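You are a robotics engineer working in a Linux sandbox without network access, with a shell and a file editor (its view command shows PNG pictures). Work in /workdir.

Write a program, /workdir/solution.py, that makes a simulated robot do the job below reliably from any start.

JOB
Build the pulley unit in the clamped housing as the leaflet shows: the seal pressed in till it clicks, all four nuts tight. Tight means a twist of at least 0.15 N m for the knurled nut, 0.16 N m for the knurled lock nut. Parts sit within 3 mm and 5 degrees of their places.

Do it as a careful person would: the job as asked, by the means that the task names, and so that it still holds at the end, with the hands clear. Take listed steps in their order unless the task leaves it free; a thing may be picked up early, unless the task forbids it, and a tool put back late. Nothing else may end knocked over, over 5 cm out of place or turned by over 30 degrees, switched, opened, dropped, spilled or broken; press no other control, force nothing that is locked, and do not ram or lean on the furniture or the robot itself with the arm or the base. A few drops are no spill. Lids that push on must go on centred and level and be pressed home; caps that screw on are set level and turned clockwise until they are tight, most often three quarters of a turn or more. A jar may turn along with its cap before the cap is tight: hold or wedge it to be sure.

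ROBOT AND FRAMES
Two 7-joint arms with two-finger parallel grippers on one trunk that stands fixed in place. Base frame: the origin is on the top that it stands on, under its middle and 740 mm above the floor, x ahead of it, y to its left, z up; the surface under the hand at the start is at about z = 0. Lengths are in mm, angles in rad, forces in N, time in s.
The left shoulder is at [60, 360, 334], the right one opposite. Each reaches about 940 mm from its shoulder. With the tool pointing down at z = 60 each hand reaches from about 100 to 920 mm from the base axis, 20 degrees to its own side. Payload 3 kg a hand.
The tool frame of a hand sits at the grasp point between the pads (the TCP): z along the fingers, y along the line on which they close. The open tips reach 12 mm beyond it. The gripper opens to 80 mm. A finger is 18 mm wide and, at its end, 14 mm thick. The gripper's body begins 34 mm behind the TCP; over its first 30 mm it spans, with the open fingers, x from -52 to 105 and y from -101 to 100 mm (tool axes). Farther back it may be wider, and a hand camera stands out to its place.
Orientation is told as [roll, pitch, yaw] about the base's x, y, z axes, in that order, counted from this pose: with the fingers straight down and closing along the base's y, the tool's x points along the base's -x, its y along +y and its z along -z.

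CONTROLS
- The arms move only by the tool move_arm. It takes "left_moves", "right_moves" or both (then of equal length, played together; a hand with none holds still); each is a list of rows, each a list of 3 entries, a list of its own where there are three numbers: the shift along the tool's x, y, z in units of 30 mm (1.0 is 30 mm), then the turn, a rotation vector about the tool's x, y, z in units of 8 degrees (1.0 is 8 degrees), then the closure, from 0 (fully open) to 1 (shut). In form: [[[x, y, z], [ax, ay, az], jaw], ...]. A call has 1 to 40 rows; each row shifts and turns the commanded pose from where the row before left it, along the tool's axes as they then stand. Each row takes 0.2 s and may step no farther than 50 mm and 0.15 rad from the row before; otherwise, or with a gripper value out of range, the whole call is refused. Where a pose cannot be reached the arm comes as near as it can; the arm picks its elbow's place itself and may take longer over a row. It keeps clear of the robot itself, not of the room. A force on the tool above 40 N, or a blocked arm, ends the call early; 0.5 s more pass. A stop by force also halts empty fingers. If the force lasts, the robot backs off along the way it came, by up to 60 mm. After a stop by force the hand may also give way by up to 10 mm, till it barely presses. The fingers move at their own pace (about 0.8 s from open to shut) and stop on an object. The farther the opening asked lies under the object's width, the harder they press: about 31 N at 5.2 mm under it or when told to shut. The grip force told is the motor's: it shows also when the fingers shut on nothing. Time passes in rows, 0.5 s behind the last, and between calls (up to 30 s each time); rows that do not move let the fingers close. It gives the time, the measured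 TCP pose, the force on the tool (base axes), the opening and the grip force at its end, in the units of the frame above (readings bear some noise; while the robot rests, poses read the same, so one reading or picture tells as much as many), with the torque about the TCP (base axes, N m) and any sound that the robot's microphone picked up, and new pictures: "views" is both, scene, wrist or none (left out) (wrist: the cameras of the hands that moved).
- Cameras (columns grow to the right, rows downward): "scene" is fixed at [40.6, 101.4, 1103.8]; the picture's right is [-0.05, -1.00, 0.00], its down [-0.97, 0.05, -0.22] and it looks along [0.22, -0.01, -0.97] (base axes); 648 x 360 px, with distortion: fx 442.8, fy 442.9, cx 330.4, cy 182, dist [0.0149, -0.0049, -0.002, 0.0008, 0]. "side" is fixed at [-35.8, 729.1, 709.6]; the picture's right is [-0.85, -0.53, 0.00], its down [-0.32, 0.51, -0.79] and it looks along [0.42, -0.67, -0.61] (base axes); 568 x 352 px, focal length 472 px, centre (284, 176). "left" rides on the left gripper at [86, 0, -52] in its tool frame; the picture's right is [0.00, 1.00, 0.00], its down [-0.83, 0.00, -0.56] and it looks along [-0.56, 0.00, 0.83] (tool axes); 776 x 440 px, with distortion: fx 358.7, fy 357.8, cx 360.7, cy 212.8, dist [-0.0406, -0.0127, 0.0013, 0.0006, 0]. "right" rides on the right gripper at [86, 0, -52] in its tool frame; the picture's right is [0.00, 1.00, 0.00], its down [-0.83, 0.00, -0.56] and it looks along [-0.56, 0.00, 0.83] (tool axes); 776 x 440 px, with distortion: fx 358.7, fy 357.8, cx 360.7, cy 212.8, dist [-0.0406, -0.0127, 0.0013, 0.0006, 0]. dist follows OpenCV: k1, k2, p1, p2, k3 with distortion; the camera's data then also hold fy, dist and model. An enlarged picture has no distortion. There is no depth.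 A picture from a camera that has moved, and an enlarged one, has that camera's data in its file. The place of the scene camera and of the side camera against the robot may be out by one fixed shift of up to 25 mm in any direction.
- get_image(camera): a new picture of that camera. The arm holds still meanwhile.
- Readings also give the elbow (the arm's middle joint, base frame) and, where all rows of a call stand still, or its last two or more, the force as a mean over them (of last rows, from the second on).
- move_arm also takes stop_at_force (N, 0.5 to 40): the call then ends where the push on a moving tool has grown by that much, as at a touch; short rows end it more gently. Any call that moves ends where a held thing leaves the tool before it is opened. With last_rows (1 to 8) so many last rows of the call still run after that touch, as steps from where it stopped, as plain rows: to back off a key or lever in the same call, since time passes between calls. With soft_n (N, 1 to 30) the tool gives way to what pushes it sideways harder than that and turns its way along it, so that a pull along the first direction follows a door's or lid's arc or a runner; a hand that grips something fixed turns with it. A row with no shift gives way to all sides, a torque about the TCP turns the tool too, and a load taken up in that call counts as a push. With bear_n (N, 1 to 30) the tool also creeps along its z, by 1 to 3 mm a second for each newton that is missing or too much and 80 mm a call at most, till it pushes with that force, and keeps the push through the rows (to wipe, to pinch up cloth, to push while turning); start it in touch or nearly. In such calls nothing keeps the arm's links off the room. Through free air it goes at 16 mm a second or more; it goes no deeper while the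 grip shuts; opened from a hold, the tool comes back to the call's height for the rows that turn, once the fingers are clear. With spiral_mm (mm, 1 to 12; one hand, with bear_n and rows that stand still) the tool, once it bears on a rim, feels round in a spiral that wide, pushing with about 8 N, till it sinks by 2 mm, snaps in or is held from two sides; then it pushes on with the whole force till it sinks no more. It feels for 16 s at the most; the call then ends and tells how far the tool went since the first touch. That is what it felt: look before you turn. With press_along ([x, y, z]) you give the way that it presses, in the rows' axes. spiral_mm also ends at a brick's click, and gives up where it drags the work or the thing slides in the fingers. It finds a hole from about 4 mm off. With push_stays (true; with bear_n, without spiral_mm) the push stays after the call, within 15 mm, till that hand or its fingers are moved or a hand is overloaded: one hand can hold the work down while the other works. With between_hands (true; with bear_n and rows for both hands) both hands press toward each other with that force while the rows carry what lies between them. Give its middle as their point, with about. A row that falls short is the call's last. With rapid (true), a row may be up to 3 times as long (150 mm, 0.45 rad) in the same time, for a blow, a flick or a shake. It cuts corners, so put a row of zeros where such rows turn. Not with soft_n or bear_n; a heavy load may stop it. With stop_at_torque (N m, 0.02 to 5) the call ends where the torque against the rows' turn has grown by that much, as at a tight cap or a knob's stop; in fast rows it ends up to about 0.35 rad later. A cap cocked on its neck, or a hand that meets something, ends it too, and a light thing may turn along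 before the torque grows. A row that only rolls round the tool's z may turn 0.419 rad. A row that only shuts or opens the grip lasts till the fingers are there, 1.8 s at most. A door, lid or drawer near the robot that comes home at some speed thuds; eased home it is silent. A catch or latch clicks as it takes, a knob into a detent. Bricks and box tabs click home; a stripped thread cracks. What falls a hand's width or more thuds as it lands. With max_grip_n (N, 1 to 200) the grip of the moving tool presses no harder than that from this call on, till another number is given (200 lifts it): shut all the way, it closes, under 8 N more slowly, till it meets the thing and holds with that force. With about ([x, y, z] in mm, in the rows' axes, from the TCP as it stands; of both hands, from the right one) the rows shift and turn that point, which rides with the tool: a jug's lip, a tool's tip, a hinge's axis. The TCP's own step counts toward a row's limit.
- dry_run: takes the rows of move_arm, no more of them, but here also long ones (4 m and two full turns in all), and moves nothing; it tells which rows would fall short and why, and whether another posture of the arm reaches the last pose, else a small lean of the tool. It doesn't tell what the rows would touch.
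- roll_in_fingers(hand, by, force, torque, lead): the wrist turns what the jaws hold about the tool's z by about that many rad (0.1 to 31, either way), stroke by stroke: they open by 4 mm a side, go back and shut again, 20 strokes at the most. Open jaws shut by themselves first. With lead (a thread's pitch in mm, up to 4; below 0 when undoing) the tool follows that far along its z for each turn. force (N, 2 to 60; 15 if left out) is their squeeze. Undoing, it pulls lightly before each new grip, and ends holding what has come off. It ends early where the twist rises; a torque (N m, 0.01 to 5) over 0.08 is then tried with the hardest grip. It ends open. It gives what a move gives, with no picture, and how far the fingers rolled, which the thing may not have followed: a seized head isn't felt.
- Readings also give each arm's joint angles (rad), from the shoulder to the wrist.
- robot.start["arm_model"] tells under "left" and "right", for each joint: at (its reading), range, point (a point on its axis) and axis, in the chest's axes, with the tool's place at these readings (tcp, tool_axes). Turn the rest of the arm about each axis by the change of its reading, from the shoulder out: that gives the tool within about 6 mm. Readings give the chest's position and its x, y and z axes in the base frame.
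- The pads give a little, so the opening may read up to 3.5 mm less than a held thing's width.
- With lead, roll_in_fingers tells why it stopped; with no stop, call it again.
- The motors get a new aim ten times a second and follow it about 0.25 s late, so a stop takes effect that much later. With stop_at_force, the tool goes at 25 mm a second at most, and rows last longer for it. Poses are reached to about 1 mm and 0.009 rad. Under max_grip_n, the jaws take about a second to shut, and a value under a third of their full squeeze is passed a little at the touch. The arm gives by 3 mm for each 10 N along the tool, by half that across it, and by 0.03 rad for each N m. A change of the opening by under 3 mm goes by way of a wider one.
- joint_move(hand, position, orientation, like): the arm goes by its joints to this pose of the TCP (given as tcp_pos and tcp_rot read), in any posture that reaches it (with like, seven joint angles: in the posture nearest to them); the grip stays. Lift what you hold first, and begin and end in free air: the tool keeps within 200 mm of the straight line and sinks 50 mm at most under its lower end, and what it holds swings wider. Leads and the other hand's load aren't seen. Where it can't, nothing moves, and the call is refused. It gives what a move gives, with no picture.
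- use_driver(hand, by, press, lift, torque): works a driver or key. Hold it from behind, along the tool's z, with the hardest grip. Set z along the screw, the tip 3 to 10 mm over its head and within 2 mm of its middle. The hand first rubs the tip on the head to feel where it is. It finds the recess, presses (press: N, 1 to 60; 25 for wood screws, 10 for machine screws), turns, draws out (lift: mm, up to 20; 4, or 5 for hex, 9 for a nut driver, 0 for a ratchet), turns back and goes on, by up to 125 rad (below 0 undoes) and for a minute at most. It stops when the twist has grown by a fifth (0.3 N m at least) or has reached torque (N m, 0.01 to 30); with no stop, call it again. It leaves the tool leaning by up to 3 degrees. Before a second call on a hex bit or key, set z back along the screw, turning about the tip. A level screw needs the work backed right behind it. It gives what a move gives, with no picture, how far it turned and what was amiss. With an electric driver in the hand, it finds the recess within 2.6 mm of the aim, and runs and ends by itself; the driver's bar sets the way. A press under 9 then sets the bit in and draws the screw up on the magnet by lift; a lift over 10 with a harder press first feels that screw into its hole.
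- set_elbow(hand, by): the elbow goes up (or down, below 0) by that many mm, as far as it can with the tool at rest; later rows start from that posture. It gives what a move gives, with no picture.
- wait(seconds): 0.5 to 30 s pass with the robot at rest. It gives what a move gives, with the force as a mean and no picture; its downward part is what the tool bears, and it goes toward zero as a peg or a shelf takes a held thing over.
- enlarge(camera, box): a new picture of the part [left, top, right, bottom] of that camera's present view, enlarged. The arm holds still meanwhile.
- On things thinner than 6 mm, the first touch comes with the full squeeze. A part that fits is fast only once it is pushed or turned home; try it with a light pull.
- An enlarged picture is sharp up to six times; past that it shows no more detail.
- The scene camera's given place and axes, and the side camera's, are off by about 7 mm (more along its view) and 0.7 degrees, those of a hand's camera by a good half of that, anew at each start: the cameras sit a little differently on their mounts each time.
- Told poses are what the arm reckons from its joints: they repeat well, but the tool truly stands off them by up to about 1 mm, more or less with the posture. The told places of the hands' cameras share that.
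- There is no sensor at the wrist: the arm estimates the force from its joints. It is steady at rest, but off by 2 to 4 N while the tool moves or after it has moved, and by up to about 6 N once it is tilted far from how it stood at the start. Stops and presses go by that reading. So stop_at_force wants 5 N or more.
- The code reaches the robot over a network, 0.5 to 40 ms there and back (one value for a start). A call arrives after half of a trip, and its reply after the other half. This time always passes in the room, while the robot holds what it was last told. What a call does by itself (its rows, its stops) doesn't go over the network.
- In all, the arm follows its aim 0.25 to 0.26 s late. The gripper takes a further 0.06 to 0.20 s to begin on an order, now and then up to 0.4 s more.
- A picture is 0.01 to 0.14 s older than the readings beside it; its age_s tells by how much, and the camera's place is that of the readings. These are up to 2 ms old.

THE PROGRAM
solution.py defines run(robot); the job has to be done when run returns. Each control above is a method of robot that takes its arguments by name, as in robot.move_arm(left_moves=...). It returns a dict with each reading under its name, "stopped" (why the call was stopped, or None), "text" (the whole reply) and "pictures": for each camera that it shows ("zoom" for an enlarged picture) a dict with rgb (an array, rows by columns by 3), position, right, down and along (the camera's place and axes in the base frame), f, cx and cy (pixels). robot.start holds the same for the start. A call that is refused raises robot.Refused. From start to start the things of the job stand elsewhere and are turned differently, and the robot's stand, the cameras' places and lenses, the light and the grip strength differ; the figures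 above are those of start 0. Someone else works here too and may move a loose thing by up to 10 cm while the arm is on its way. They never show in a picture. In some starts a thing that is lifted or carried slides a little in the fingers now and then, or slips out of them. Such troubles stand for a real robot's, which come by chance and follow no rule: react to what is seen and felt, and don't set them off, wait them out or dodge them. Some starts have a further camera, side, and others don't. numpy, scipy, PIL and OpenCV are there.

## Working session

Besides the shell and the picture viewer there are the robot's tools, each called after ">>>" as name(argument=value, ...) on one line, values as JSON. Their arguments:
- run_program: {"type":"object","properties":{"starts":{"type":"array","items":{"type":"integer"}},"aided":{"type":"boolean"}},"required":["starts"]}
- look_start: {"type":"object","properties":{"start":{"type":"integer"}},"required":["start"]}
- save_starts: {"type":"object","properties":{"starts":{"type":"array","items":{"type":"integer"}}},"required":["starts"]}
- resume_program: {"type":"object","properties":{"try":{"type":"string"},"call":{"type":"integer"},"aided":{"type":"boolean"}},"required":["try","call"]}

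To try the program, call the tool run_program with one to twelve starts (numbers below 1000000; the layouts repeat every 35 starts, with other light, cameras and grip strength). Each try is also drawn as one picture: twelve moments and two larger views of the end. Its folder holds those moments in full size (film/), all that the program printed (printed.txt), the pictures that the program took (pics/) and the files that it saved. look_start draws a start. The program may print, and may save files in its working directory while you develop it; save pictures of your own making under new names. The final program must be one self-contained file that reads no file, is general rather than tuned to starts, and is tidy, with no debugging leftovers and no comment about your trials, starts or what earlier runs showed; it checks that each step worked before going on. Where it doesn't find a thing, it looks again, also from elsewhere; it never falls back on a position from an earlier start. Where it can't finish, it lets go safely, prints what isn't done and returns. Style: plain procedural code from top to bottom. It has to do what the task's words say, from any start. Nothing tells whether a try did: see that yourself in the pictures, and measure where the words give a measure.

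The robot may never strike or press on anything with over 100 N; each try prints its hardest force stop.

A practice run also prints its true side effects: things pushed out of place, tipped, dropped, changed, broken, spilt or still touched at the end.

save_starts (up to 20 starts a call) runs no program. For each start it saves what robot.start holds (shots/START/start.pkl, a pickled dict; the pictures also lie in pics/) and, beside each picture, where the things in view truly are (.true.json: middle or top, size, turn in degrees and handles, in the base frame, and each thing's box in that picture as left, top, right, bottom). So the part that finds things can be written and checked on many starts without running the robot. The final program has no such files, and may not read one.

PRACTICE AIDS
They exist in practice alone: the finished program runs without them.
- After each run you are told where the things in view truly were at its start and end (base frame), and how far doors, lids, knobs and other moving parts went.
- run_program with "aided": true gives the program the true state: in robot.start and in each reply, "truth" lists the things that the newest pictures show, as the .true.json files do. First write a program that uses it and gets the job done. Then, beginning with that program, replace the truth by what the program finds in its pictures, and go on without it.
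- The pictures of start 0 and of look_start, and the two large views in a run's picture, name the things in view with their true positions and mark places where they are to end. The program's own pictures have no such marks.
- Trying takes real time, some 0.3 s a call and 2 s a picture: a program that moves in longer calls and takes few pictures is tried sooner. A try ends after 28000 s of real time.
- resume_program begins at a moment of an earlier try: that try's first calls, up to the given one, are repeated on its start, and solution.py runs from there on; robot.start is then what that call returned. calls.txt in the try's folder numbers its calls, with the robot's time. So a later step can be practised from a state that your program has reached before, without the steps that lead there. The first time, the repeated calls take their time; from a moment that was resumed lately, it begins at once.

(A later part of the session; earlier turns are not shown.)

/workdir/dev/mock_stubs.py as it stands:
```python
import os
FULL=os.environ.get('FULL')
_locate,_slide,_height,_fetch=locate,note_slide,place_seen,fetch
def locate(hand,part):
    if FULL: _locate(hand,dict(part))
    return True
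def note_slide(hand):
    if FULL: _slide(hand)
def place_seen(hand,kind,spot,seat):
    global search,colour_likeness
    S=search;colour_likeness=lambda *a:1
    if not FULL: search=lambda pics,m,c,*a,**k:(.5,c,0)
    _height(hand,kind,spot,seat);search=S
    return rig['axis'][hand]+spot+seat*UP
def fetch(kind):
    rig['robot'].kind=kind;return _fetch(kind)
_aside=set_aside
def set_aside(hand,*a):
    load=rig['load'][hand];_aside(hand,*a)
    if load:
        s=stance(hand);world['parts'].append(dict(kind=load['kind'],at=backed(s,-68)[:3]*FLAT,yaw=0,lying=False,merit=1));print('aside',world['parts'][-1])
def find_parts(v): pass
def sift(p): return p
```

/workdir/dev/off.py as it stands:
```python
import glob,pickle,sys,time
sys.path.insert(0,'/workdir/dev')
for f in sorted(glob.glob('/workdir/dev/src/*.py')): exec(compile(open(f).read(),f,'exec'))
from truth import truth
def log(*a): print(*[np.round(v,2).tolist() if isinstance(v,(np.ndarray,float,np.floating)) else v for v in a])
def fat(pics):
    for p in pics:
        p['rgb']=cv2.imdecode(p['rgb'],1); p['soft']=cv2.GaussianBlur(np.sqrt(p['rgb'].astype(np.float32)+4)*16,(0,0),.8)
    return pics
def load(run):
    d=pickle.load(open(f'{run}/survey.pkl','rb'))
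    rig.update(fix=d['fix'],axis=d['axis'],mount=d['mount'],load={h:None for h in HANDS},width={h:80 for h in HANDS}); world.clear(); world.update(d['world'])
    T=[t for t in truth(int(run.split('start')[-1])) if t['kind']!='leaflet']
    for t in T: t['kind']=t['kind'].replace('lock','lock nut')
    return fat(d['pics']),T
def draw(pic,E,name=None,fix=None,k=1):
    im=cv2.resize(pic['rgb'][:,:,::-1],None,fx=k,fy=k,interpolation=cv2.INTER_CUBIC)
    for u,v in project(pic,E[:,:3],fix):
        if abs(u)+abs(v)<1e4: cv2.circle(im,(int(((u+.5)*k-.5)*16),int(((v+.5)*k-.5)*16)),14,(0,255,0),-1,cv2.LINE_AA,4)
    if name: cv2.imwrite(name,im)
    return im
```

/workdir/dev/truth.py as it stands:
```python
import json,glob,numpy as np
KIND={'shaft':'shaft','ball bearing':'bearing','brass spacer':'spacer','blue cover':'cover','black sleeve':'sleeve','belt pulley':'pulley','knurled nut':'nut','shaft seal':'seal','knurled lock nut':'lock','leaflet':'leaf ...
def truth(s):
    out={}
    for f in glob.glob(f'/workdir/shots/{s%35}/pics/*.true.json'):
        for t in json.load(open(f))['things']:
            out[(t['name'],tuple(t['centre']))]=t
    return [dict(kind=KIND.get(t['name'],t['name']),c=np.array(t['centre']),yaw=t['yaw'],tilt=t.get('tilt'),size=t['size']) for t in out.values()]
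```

```bash
cd /workdir; cat runs/041_start219/log.txt | cut -c1-220 | head -120; cat runs/041_start219/printed.txt | tail -20; ls runs/041_start219/film
```

```text
    #1 pic
    #2 pic
    #3 295 move l [530.1, 380.1, 399.7, 0.0, 0.5] F[-1.7, 0.1, 0.5] T0.36 w80.0/0.0
    #4 296 move r [530.0, -379.9, 399.8, -0.0, 0.5] F[0.7, 0.8, 1.9] T0.08 w79.7/0.0
    #5 298 move l [543.4, 170.3, 400.2, -0.0, 0.6] F[0.0, 0.4, 0.8] T0.3 w80.0/0.0
    #6 pic
    #7 pic
    #8 pic
    #9 pic
    #10 300 move l [358.3, 169.9, 400.2, 0.0, 0.6] F[0.4, -0.7, 0.6] T0.18 w80.0/0.2
    #11 pic
    #12 pic
    #13 pic
    #14 pic
    #15 303 move l [357.5, 420.2, 399.1, 0.0, 0.6] F[-1.2, -1.3, 1.4] T0.26 w80.0/0.1
    #16 pic
    #17 pic
    #18 pic
    #19 pic
    #20 305 move l [544.7, 419.6, 400.8, -0.0, 0.59] F[-1.0, -0.3, -0.2] T0.26 w80.0/0.0
    #21 pic
    #22 pic
    #23 pic
    #24 pic
    #25 307 move r [543.1, -169.5, 400.1, 0.0, 0.6] F[1.4, 0.6, 1.8] T-0.09 w79.7/0.0
    #26 pic
    #27 pic
    #28 pic
    #29 pic
    #30 309 move r [358.4, -171.1, 399.0, -0.0, 0.6] F[0.5, 0.9, 1.3] T0.04 w79.7/0.1
    #31 pic
    #32 pic
    #33 pic
    #34 pic
    #35 312 move r [358.1, -420.2, 399.2, 0.0, 0.6] F[2.9, 1.7, 1.9] T-0.06 w79.7/0.1
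    #36 pic
    #37 pic
    #38 pic
    #39 pic
    #40 314 move r [543.6, -419.1, 399.4, 0.01, 0.6] F[0.7, 0.4, 0.5] T-0.02 w79.7/0.0
    #41 pic
    #42 pic
    #43 pic
    #44 pic
part holder [420.75, 97.75, 0.0] 0 0.95 
part pulley [276.75, 372.25, 0.0] 0 0.93 
part seal [411.75, -193.25, 0.0] 0 0.94 
part nut [467.25, -7.25, 0.0] 0 0.97 
part nut [272.25, -227.75, 0.0] 0 0.95 
part sleeve [456.75, -433.25, 0.0] 0 0.89 
part nut [341.25, -229.25, 0.0] 0 0.88 
part lock nut [425.25, -349.25, 0.0] 0 0.83 
part cover [251.25, -457.25, 0.0] 0.21 0.77 
    #45 324 move l [469.4, 380.2, 329.6, -1.57, 0.0] F[-1.8, 0.0, 0.6] T0.19 w80.0/0.0
grasp cover right [251.25, -457.25, 29.46, -0.47, 0.38] 7.0 [50.06] 4 0
    #46 328 move r [272.5, -467.6, 115.1, -0.48, 0.38] F[1.2, 1.5, 0.9] T0.05 w79.7/0.1
    #47 pic
locate cover 0.8 [255.12, -457.82, -0.32, 20.8] 0.78 [3.87, -0.57, -0.32] LYING
    #48 331 move r [292.9, -477.9, 150.5, -0.47, 0.6] F[0.5, 0.1, 1.3] T-0.01 w79.7/0.0
    #49 pic
locate cover 0.83 [254.99, -457.85, -0.04, 20.81] 0.85 [-0.13, -0.02, -0.04] LYING
grasp cover right [305.87, -447.1, 21.21, 0.21, 0.15] 129.35 [53.62] 4 0
    #50 336 move r [316.2, -443.7, 110.5, 0.21, 0.15] F[1.1, 0.8, 0.6] T-0.09 w79.7/0.0
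    #51 340 move r [306.1, -447.4, 42.4, 0.21, 0.15] F[0.5, 0.9, 0.5] T0.16 w35.5/0.0
    #52 341 move r [306.0, -447.3, 20.8, 0.21, 0.15] F[0.1, 1.0, 1.7] T0.04 w35.5/0.0
    #53 343 move r [306.0, -447.3, 20.8, 0.21, 0.15] F[0.2, 0.5, 2.0] T0.07 w20.3/44.2
    #54 351 move r [353.7, -461.4, 257.7, 0.21, 0.15] F[2.0, 0.8, 0.0] T0.02 w20.7/4.0
    #55 358 move r [422.1, -328.4, 261.7, 0.0, 1.25] F[3.3, 1.1, -0.3] T0.13 w20.7/3.7
    #56 pic
    #57 pic
    #58 359 move r [422.0, -328.4, 261.5, 0.0, 1.25] F[3.4, 1.0, -0.3] T0.13 w20.1/41.4
    #59 pic
    #60 pic
set aside [408.0, -280.0, 13.0, 0.0, -0.32] -161.48 [24.45]
    #61 364 move r [408.2, -280.1, 43.4, 0.0, -0.32] F[0.3, 1.4, -0.8] T-0.11 w20.1/41.1
    #62 367 move r [407.8, -280.5, 15.3, 0.0, -0.32] F[-1.0, 1.3, 1.5] T-0.32 w20.1/41.2 stopped in row 13 (right hand): the force on the tool changed by as much as was asked; the commanded pose now lies on the row's lin
    #63 368 move r [407.8, -280.5, 15.2, 0.0, -0.32] F[-0.2, 1.3, 0.6] T-0.35 w30.1/0.1
    #64 371 move r [387.2, -279.7, 99.4, 0.0, -0.32] F[0.8, 1.0, 0.3] T-0.25 w30.1/0.0
    #65 374 move l [529.8, 379.9, 400.3, 0.01, 0.5] F[-0.7, -0.8, 1.5] T0.34 w80.0/0.0
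    #66 379 move r [530.3, -381.9, 399.1, 0.0, 0.51] F[2.0, 1.5, 0.9] T0.01 w30.1/0.0
    #67 381 move l [529.0, 129.3, 399.2, -0.0, 0.6] F[0.2, -1.4, 0.8] T0.25 w80.0/0.0
    #68 pic
    #69 pic
    #70 pic
    #71 pic
    #72 383 move l [344.5, 131.3, 400.1, -0.0, 0.6] F[-0.3, -0.6, -0.2] T0.33 w80.0/0.1
    #73 pic
    #74 pic
    #75 pic
    #76 pic
    #77 386 move l [344.7, 380.0, 399.4, 0.0, 0.6] F[-1.9, -1.5, 0.4] T0.28 w80.0/0.0
    #78 pic
    #79 pic
    #80 pic
    #81 pic
    #82 388 move l [530.2, 379.6, 399.3, 0.0, 0.6] F[-1.4, -0.8, 1.3] T0.24 w80.0/0.1
    #83 pic
    #84 pic
    #85 pic
    #86 pic
    #87 390 move r [529.9, -129.7, 399.2, 0.0, 0.6] F[1.9, 0.2, 1.0] T0.01 w79.8/0.0
    #88 pic
    #89 pic
    #90 pic
    #91 pic
    #92 392 move r [345.5, -130.2, 400.0, 0.0, 0.6] F[1.8, 0.7, 1.3] T-0.05 w79.8/0.0
    #93 pic
    #94 pic
    #95 pic
    #96 pic
    #97 395 move r [344.1, -380.1, 401.6, -0.0, 0.6] F[1.3, 0.2, 1.4] T0.06 w79.8/0.0
    #98 pic
    #99 pic
    #100 pic
    #101 pic
    #102 397 move r [530.9, -380.2, 399.9, 0.0, 0.6] F[0.9, -0.8, 1.6] T-0.2 w79.8/0.1
    #103 pic
    #104 pic
    #105 pic
    #106 pic
00_0s.png
01_29s.png
02_55s.png
03_105s.png
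04_137s.png
05_180s.png
06_218s.png
07_274s.png
08_341s.png
09_412s.png
10_486s.png
11_590s.png
```

```bash
cd /workdir; grep -v "pic$" runs/041_start219/log.txt | cut -c1-260 | sed -n '60,200p' | grep -v "^part" | tail -95; python - <<'E'
from PIL import Image
ims=[Image.open(f'/workdir/runs/041_start219/swing_{n}.jpg') for n in ('055_scene','056_right','058_scene','059_right')]
W=776;H=440
o=Image.new('RGB',(2*W,2*H))
for i,m in enumerate(ims): o.paste(m.resize((W,H)),((i%2)*W,(i//2)*H))
o.save('/workdir/tmp/sw.png')
E
```

```text
    #108 415 move r [460.4, -275.8, 116.8, 0.21, 0.0] F[2.5, -0.1, 1.6] T0.01 w79.8/0.1
locate cover 0.71 [461.99, -275.39, -0.68, -95.4] 0.65 [0.74, 0.36, -0.68] 
    #110 421 move r [461.8, -275.1, 49.6, 0.21, 0.0] F[0.1, -0.5, 1.0] T-0.03 w64.8/0.1
    #111 422 move r [462.3, -275.3, 27.3, 0.21, 0.0] F[1.9, 1.0, 0.6] T-0.08 w64.8/0.0
    #112 424 move r [462.3, -275.3, 27.3, 0.21, 0.0] F[1.7, 1.2, 0.5] T-0.04 w51.0/43.6
    #113 426 move r [461.7, -275.6, 48.7, 0.21, -0.0] F[0.8, 1.2, -0.2] T-0.11 w51.0/44.3
carry [314.81, -76.03, 127.3, 1.16, 0.0] [2.66]
    #114 430 move r [315.0, -75.5, 201.5, 1.16, 0.0] F[1.3, 1.2, 0.0] T0.04 w51.0/43.7
level -1.0 0.43 [0.25, 1.25, -1.0]
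cover yaw 0.46 -0.5
    #116 432 move r [314.5, -75.9, 202.4, 1.17, 0.01] F[1.4, 1.1, 0.0] T-0.12 w51.0/43.4
    #117 433 move r [315.0, -75.6, 190.0, 1.17, 0.0] F[2.1, 1.5, -0.6] T0.11 w51.0/43.5
    #118 437 move r [315.3, -76.1, 128.1, 1.17, -0.0] F[0.4, 1.9, 0.3] T0.04 w51.0/44.1
    #119 438 move r [315.1, -75.7, 127.9, 1.17, -0.0] F[0.1, 2.0, 1.8] T-0.19 w60.0/0.2
    #120 439 move r [314.8, -75.3, 195.2, 1.17, 0.0] F[1.1, 1.6, 1.8] T-0.01 w60.0/0.0
    #121 442 move r [343.5, -66.8, 199.9, 0.34, -0.0] F[-0.4, 1.7, 1.2] T0.12 w80.0/0.0
    #123 447 move r [291.5, -57.1, 200.2, 2.44, 0.0] F[2.5, 1.3, 2.2] T-0.13 w80.0/0.0
height cover 83
level 82.0 0.65 [-0.25, 0.5, 82.0]
merit 0.64
grasp seal right [410.25, -194.75, 15.0, 1.84, 0.0] -5.2 [21.78] 4 0
    #125 455 move r [410.2, -194.1, 103.8, 1.85, -0.0] F[0.2, 1.4, 2.0] T-0.02 w80.0/0.0
locate seal 0.85 [409.83, -195.69, -0.57, 0.0] 0.65 [-0.42, -0.94, -0.57] 
    #127 458 move r [409.2, -195.2, 36.9, 1.84, 0.0] F[-0.6, 2.1, 1.4] T0.14 w55.0/0.2
    #128 460 move r [409.8, -196.3, 15.1, 1.84, 0.0] F[-0.2, 1.8, 0.9] T-0.01 w55.0/0.1
    #129 462 move r [409.8, -196.3, 15.1, 1.84, 0.0] F[-0.4, 1.9, 0.9] T-0.05 w40.6/44.3
    #130 463 move r [410.3, -196.0, 36.5, 1.84, 0.0] F[-0.1, 0.9, 0.6] T-0.08 w40.6/43.5
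set aside [379.44, -280.14, 15.1, 0.24, 0.0] -140.93 [25.39, 9.46, 8.59]
    #131 467 move r [380.1, -279.3, 45.8, 0.26, 0.01] F[1.1, 1.0, 1.3] T-0.07 w40.6/43.9
    #132 470 move r [379.7, -279.9, 15.1, 0.25, 0.0] F[-0.3, 1.6, 0.9] T-0.05 w40.6/44.3 stopped in row 13 (right hand): the force on the tool changed by as much as was asked; the commanded pose now lies on the row's line, as far along as the tool got
    #133 472 move r [379.7, -279.9, 15.0, 0.24, 0.0] F[-0.1, 1.8, 1.1] T0.02 w49.6/0.0
    #134 477 move r [379.6, -279.9, 18.1, 0.25, -0.5] F[-0.2, 1.4, 1.2] T-0.27 w49.6/0.0
    #135 478 move r [379.6, -279.8, 18.0, 0.25, -0.5] F[-0.1, 1.1, 1.4] T-0.28 w40.3/43.7
    #136 483 move r [393.0, -277.4, 45.3, 0.24, 0.84] F[1.5, 1.1, 1.8] T0.25 w40.2/44.1
    #137 486 move r [392.8, -276.7, 24.9, 0.25, 0.85] F[3.1, -0.3, 4.0] T-0.16 w40.2/43.6 stopped in row 9 (right hand): the force on the tool changed by as much as was asked; the commanded pose now lies on the row's line, as far along as the tool got
    #138 487 move r [392.6, -276.4, 24.9, 0.25, 0.85] F[2.6, 0.2, 2.6] T-0.12 w50.2/0.2
    #139 491 move r [379.7, -279.3, 20.9, 0.24, -0.5] F[1.1, 1.7, 0.7] T-0.12 w50.2/0.1
    #140 493 move r [379.8, -279.4, 20.7, 0.24, -0.5] F[1.1, 1.4, 1.1] T-0.14 w0.0/30.3
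    #141 498 move r [380.1, -280.4, 44.0, 0.25, 0.84] F[1.7, -0.1, 1.4] T0.01 w0.0/31.3
    #142 500 move r [380.2, -280.5, 22.5, 0.24, 0.85] F[2.7, -0.9, 1.8] T-0.04 w0.0/30.7 stopped in row 10 (right hand): the force on the tool changed by as much as was asked; the commanded pose now lies on the row's line, as far along as the tool got
    #143 502 move r [379.3, -280.7, 22.5, 0.24, 0.85] F[2.2, -0.2, 1.6] T0.04 w50.2/0.1
    #144 504 move r [430.1, -267.0, 87.1, 0.24, 0.85] F[1.7, -1.3, 1.4] T-0.18 w50.2/0.0
    #145 507 move l [530.5, 379.8, 400.3, 0.0, 0.5] F[-0.7, -0.6, 0.6] T0.29 w80.0/0.0
    #146 510 move r [530.3, -381.2, 400.0, 0.0, 0.5] F[0.6, 0.1, 0.6] T0.03 w50.2/0.0
    #147 513 move l [549.9, 70.5, 401.1, 0.0, 0.6] F[-1.2, 0.5, 0.4] T0.25 w80.0/0.0
    #152 515 move l [365.1, 71.0, 400.5, -0.0, 0.6] F[-0.5, -0.6, 0.3] T0.3 w80.0/0.1
    #157 517 move l [365.1, 319.9, 400.9, 0.0, 0.6] F[0.0, -0.5, 1.4] T0.19 w80.0/0.1
    #162 519 move l [550.5, 319.7, 399.9, -0.01, 0.6] F[-0.3, 1.2, 1.4] T0.44 w80.0/0.0
    #167 522 move r [550.2, -69.9, 400.5, -0.0, 0.6] F[1.7, 0.1, 1.1] T0.01 w80.0/0.0
    #172 524 move r [365.0, -70.2, 400.2, -0.0, 0.6] F[1.5, 0.1, 2.0] T-0.14 w80.0/0.0
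    #177 527 move r [365.2, -320.2, 398.9, -0.0, 0.6] F[1.8, 0.0, 1.8] T0.04 w80.0/0.1
    #182 529 move r [550.6, -319.4, 400.9, 0.01, 0.6] F[1.4, 0.2, 0.9] T0.0 w80.0/0.1
    #187 542 move l [469.5, 379.7, 330.8, -1.56, 0.0] F[0.7, 1.1, -0.6] T0.16 w80.0/0.0
grasp seal right [353.25, -287.75, 15.0, -0.56, 0.0] -6.4 [22.27] 4 1
    #188 545 move r [352.7, -287.2, 105.5, -0.56, 0.0] F[1.5, 0.3, 0.6] T-0.11 w80.0/0.1
locate seal 0.72 [353.4, -287.36, -0.37, 0.0] 0.6 [0.15, 0.39, -0.37] 
    #190 549 move r [354.0, -288.1, 36.2, -0.56, -0.0] F[1.1, 1.0, 0.9] T0.07 w55.0/0.2
    #191 550 move r [353.5, -287.2, 15.1, -0.56, 0.0] F[1.6, 0.9, 1.5] T-0.01 w55.0/0.1
    #192 552 move r [353.4, -287.2, 15.0, -0.56, 0.0] F[1.5, 0.8, 1.4] T0.04 w40.5/43.6
    #193 553 move r [353.5, -287.6, 37.2, -0.56, 0.0] F[1.4, 0.7, 0.8] T-0.24 w40.5/43.4
carry [314.62, -76.38, 126.5, 0.74, 0.0] [1.87]
    #194 558 move r [314.5, -76.2, 190.3, 0.74, 0.0] F[0.6, 0.3, 1.9] T0.01 w40.1/42.7
level -5.0 0.83 [0.25, 0.25, -5.0]
    #196 559 move r [314.8, -76.4, 194.5, 0.74, 0.0] F[0.4, 0.7, 1.6] T0.07 w40.1/42.6
    #197 561 move r [314.3, -75.8, 183.4, 0.75, 0.0] F[1.6, -1.1, 1.4] T-0.06 w40.1/42.8
    #198 564 move r [314.9, -76.8, 132.2, 0.74, -0.01] F[0.6, 0.3, 1.3] T-0.11 w40.1/41.5
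    #199 565 move r [315.1, -77.3, 131.9, 0.74, -0.01] F[0.5, 0.7, 1.2] T-0.03 w50.1/0.1
    #200 566 move r [315.5, -77.2, 195.4, 0.74, 0.0] F[1.1, 1.4, -0.4] T-0.17 w50.1/0.1
    #201 568 move r [342.2, -65.7, 199.3, 0.34, 0.0] F[2.0, 0.5, 0.2] T-0.13 w80.0/0.1
    #203 573 move r [292.5, -56.8, 198.6, 2.43, 0.0] F[0.4, 2.1, 0.9] T0.11 w80.0/0.0
height seal 102
level 101.0 0.56 [0.25, 0.25, 101.0]
merit 0.54
    #205 578 move r [315.9, -74.2, 205.1, 0.85, 0.78] F[1.3, 1.9, 2.4] T-0.09 w34.8/0.0
    #206 579 move r [316.0, -76.5, 165.1, 0.84, 0.78] F[1.5, 1.1, 2.6] T-0.05 w34.8/0.0
    #207 581 move r [316.2, -73.7, 134.5, 0.84, 0.78] F[2.7, 0.9, 2.3] T-0.05 w34.8/0.1
    #208 584 move r [316.7, -74.1, 125.1, 0.84, 0.78] F[2.7, 1.4, 3.8] T-0.07 w34.8/0.0 heard: snap stopped in row 13 (right hand): the force on the tool changed by as much as was asked; the commanded pose now lies on the row's line, as far along as the tool g
    #209 585 move r [316.5, -74.7, 194.5, 0.84, 0.78] F[1.8, 0.7, 1.3] T0.0 w34.8/0.1
    #210 590 move r [470.1, -519.8, 330.9, 1.57, 0.0] F[0.4, 0.4, 1.5] T-0.14 w34.8/0.1
```

View /workdir/tmp/sw.png

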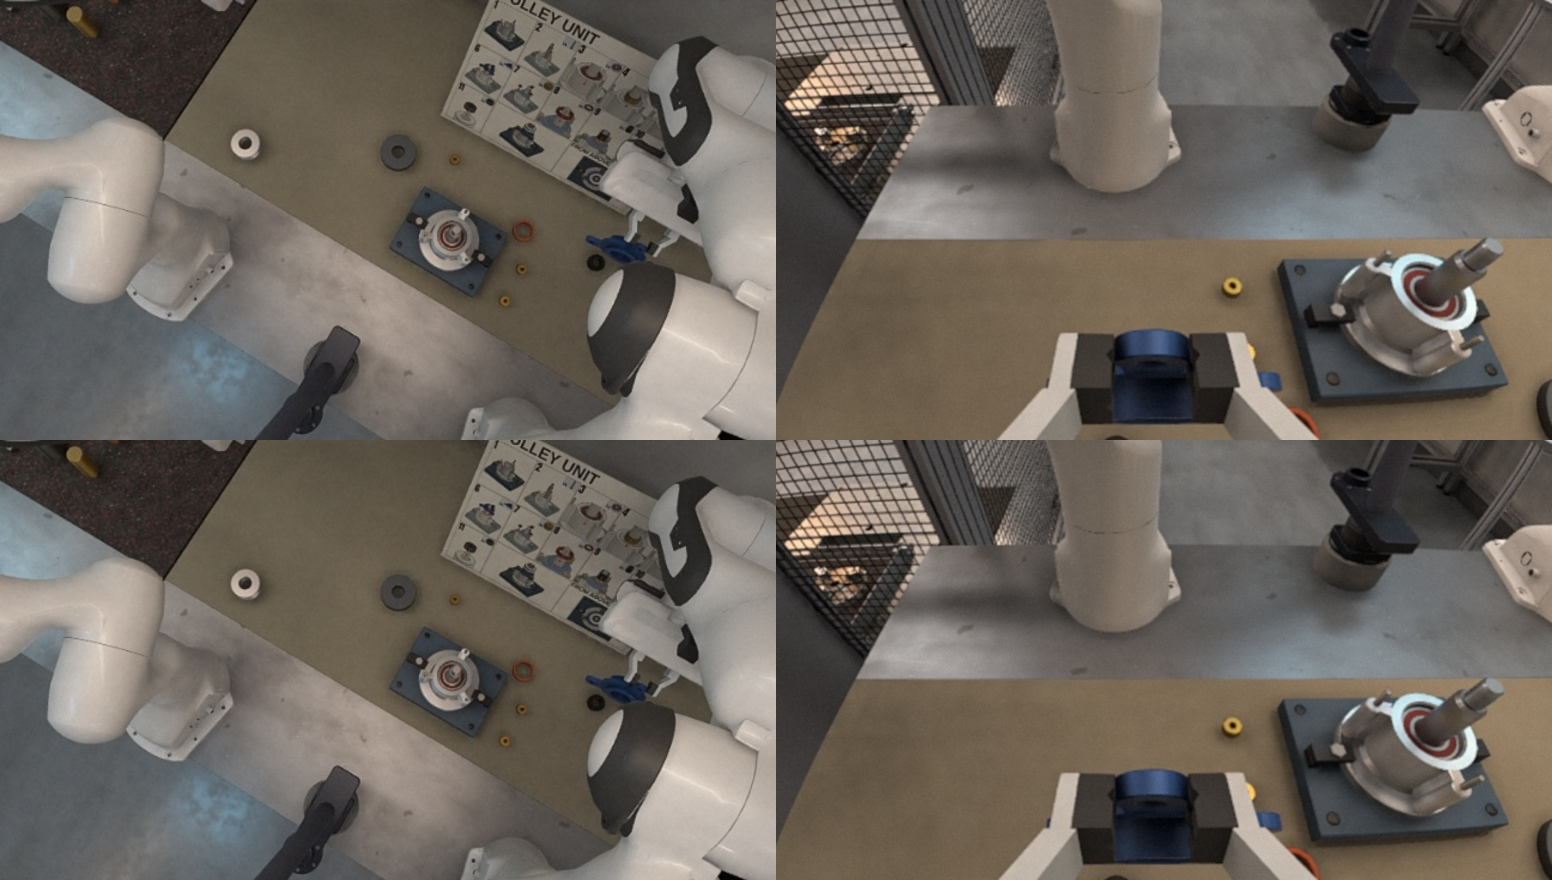

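```bash
cd /workdir; python - <<'E'
from PIL import Image
ims=[Image.open(f'/workdir/runs/041_start219/{n}_loc.jpg') for n in ('0126','0189')]
print([m.size for m in ims])
W,H=ims[0].size
o=Image.new('RGB',(2*W,H))
for i,m in enumerate(ims): o.paste(m.resize((W,H)),((i%2)*W,0))
o.save('/workdir/tmp/sw.png')
E
python dev/mock.py 20 </dev/null 2>&1 | tail -5; python dev/final.py </dev/null; cp solution.py dev/final_v6.py; cp -r dev/src dev/src_v6
```

```text
[(776, 443), (776, 443)]
The pulley unit is built.
20 660s 276 (-1.0, 'cover', 'right', [188.0, -37.0, 34.0]) bea p0.07 r26 bea p0.67 r17 sle p0.07 r33 pul p0.22 r45 cpu60
lines 1029 longest 120
unused top {'run'}
move UNDEFINED {'pace', 'rest', 'twist'}
match unused {'score'}
```

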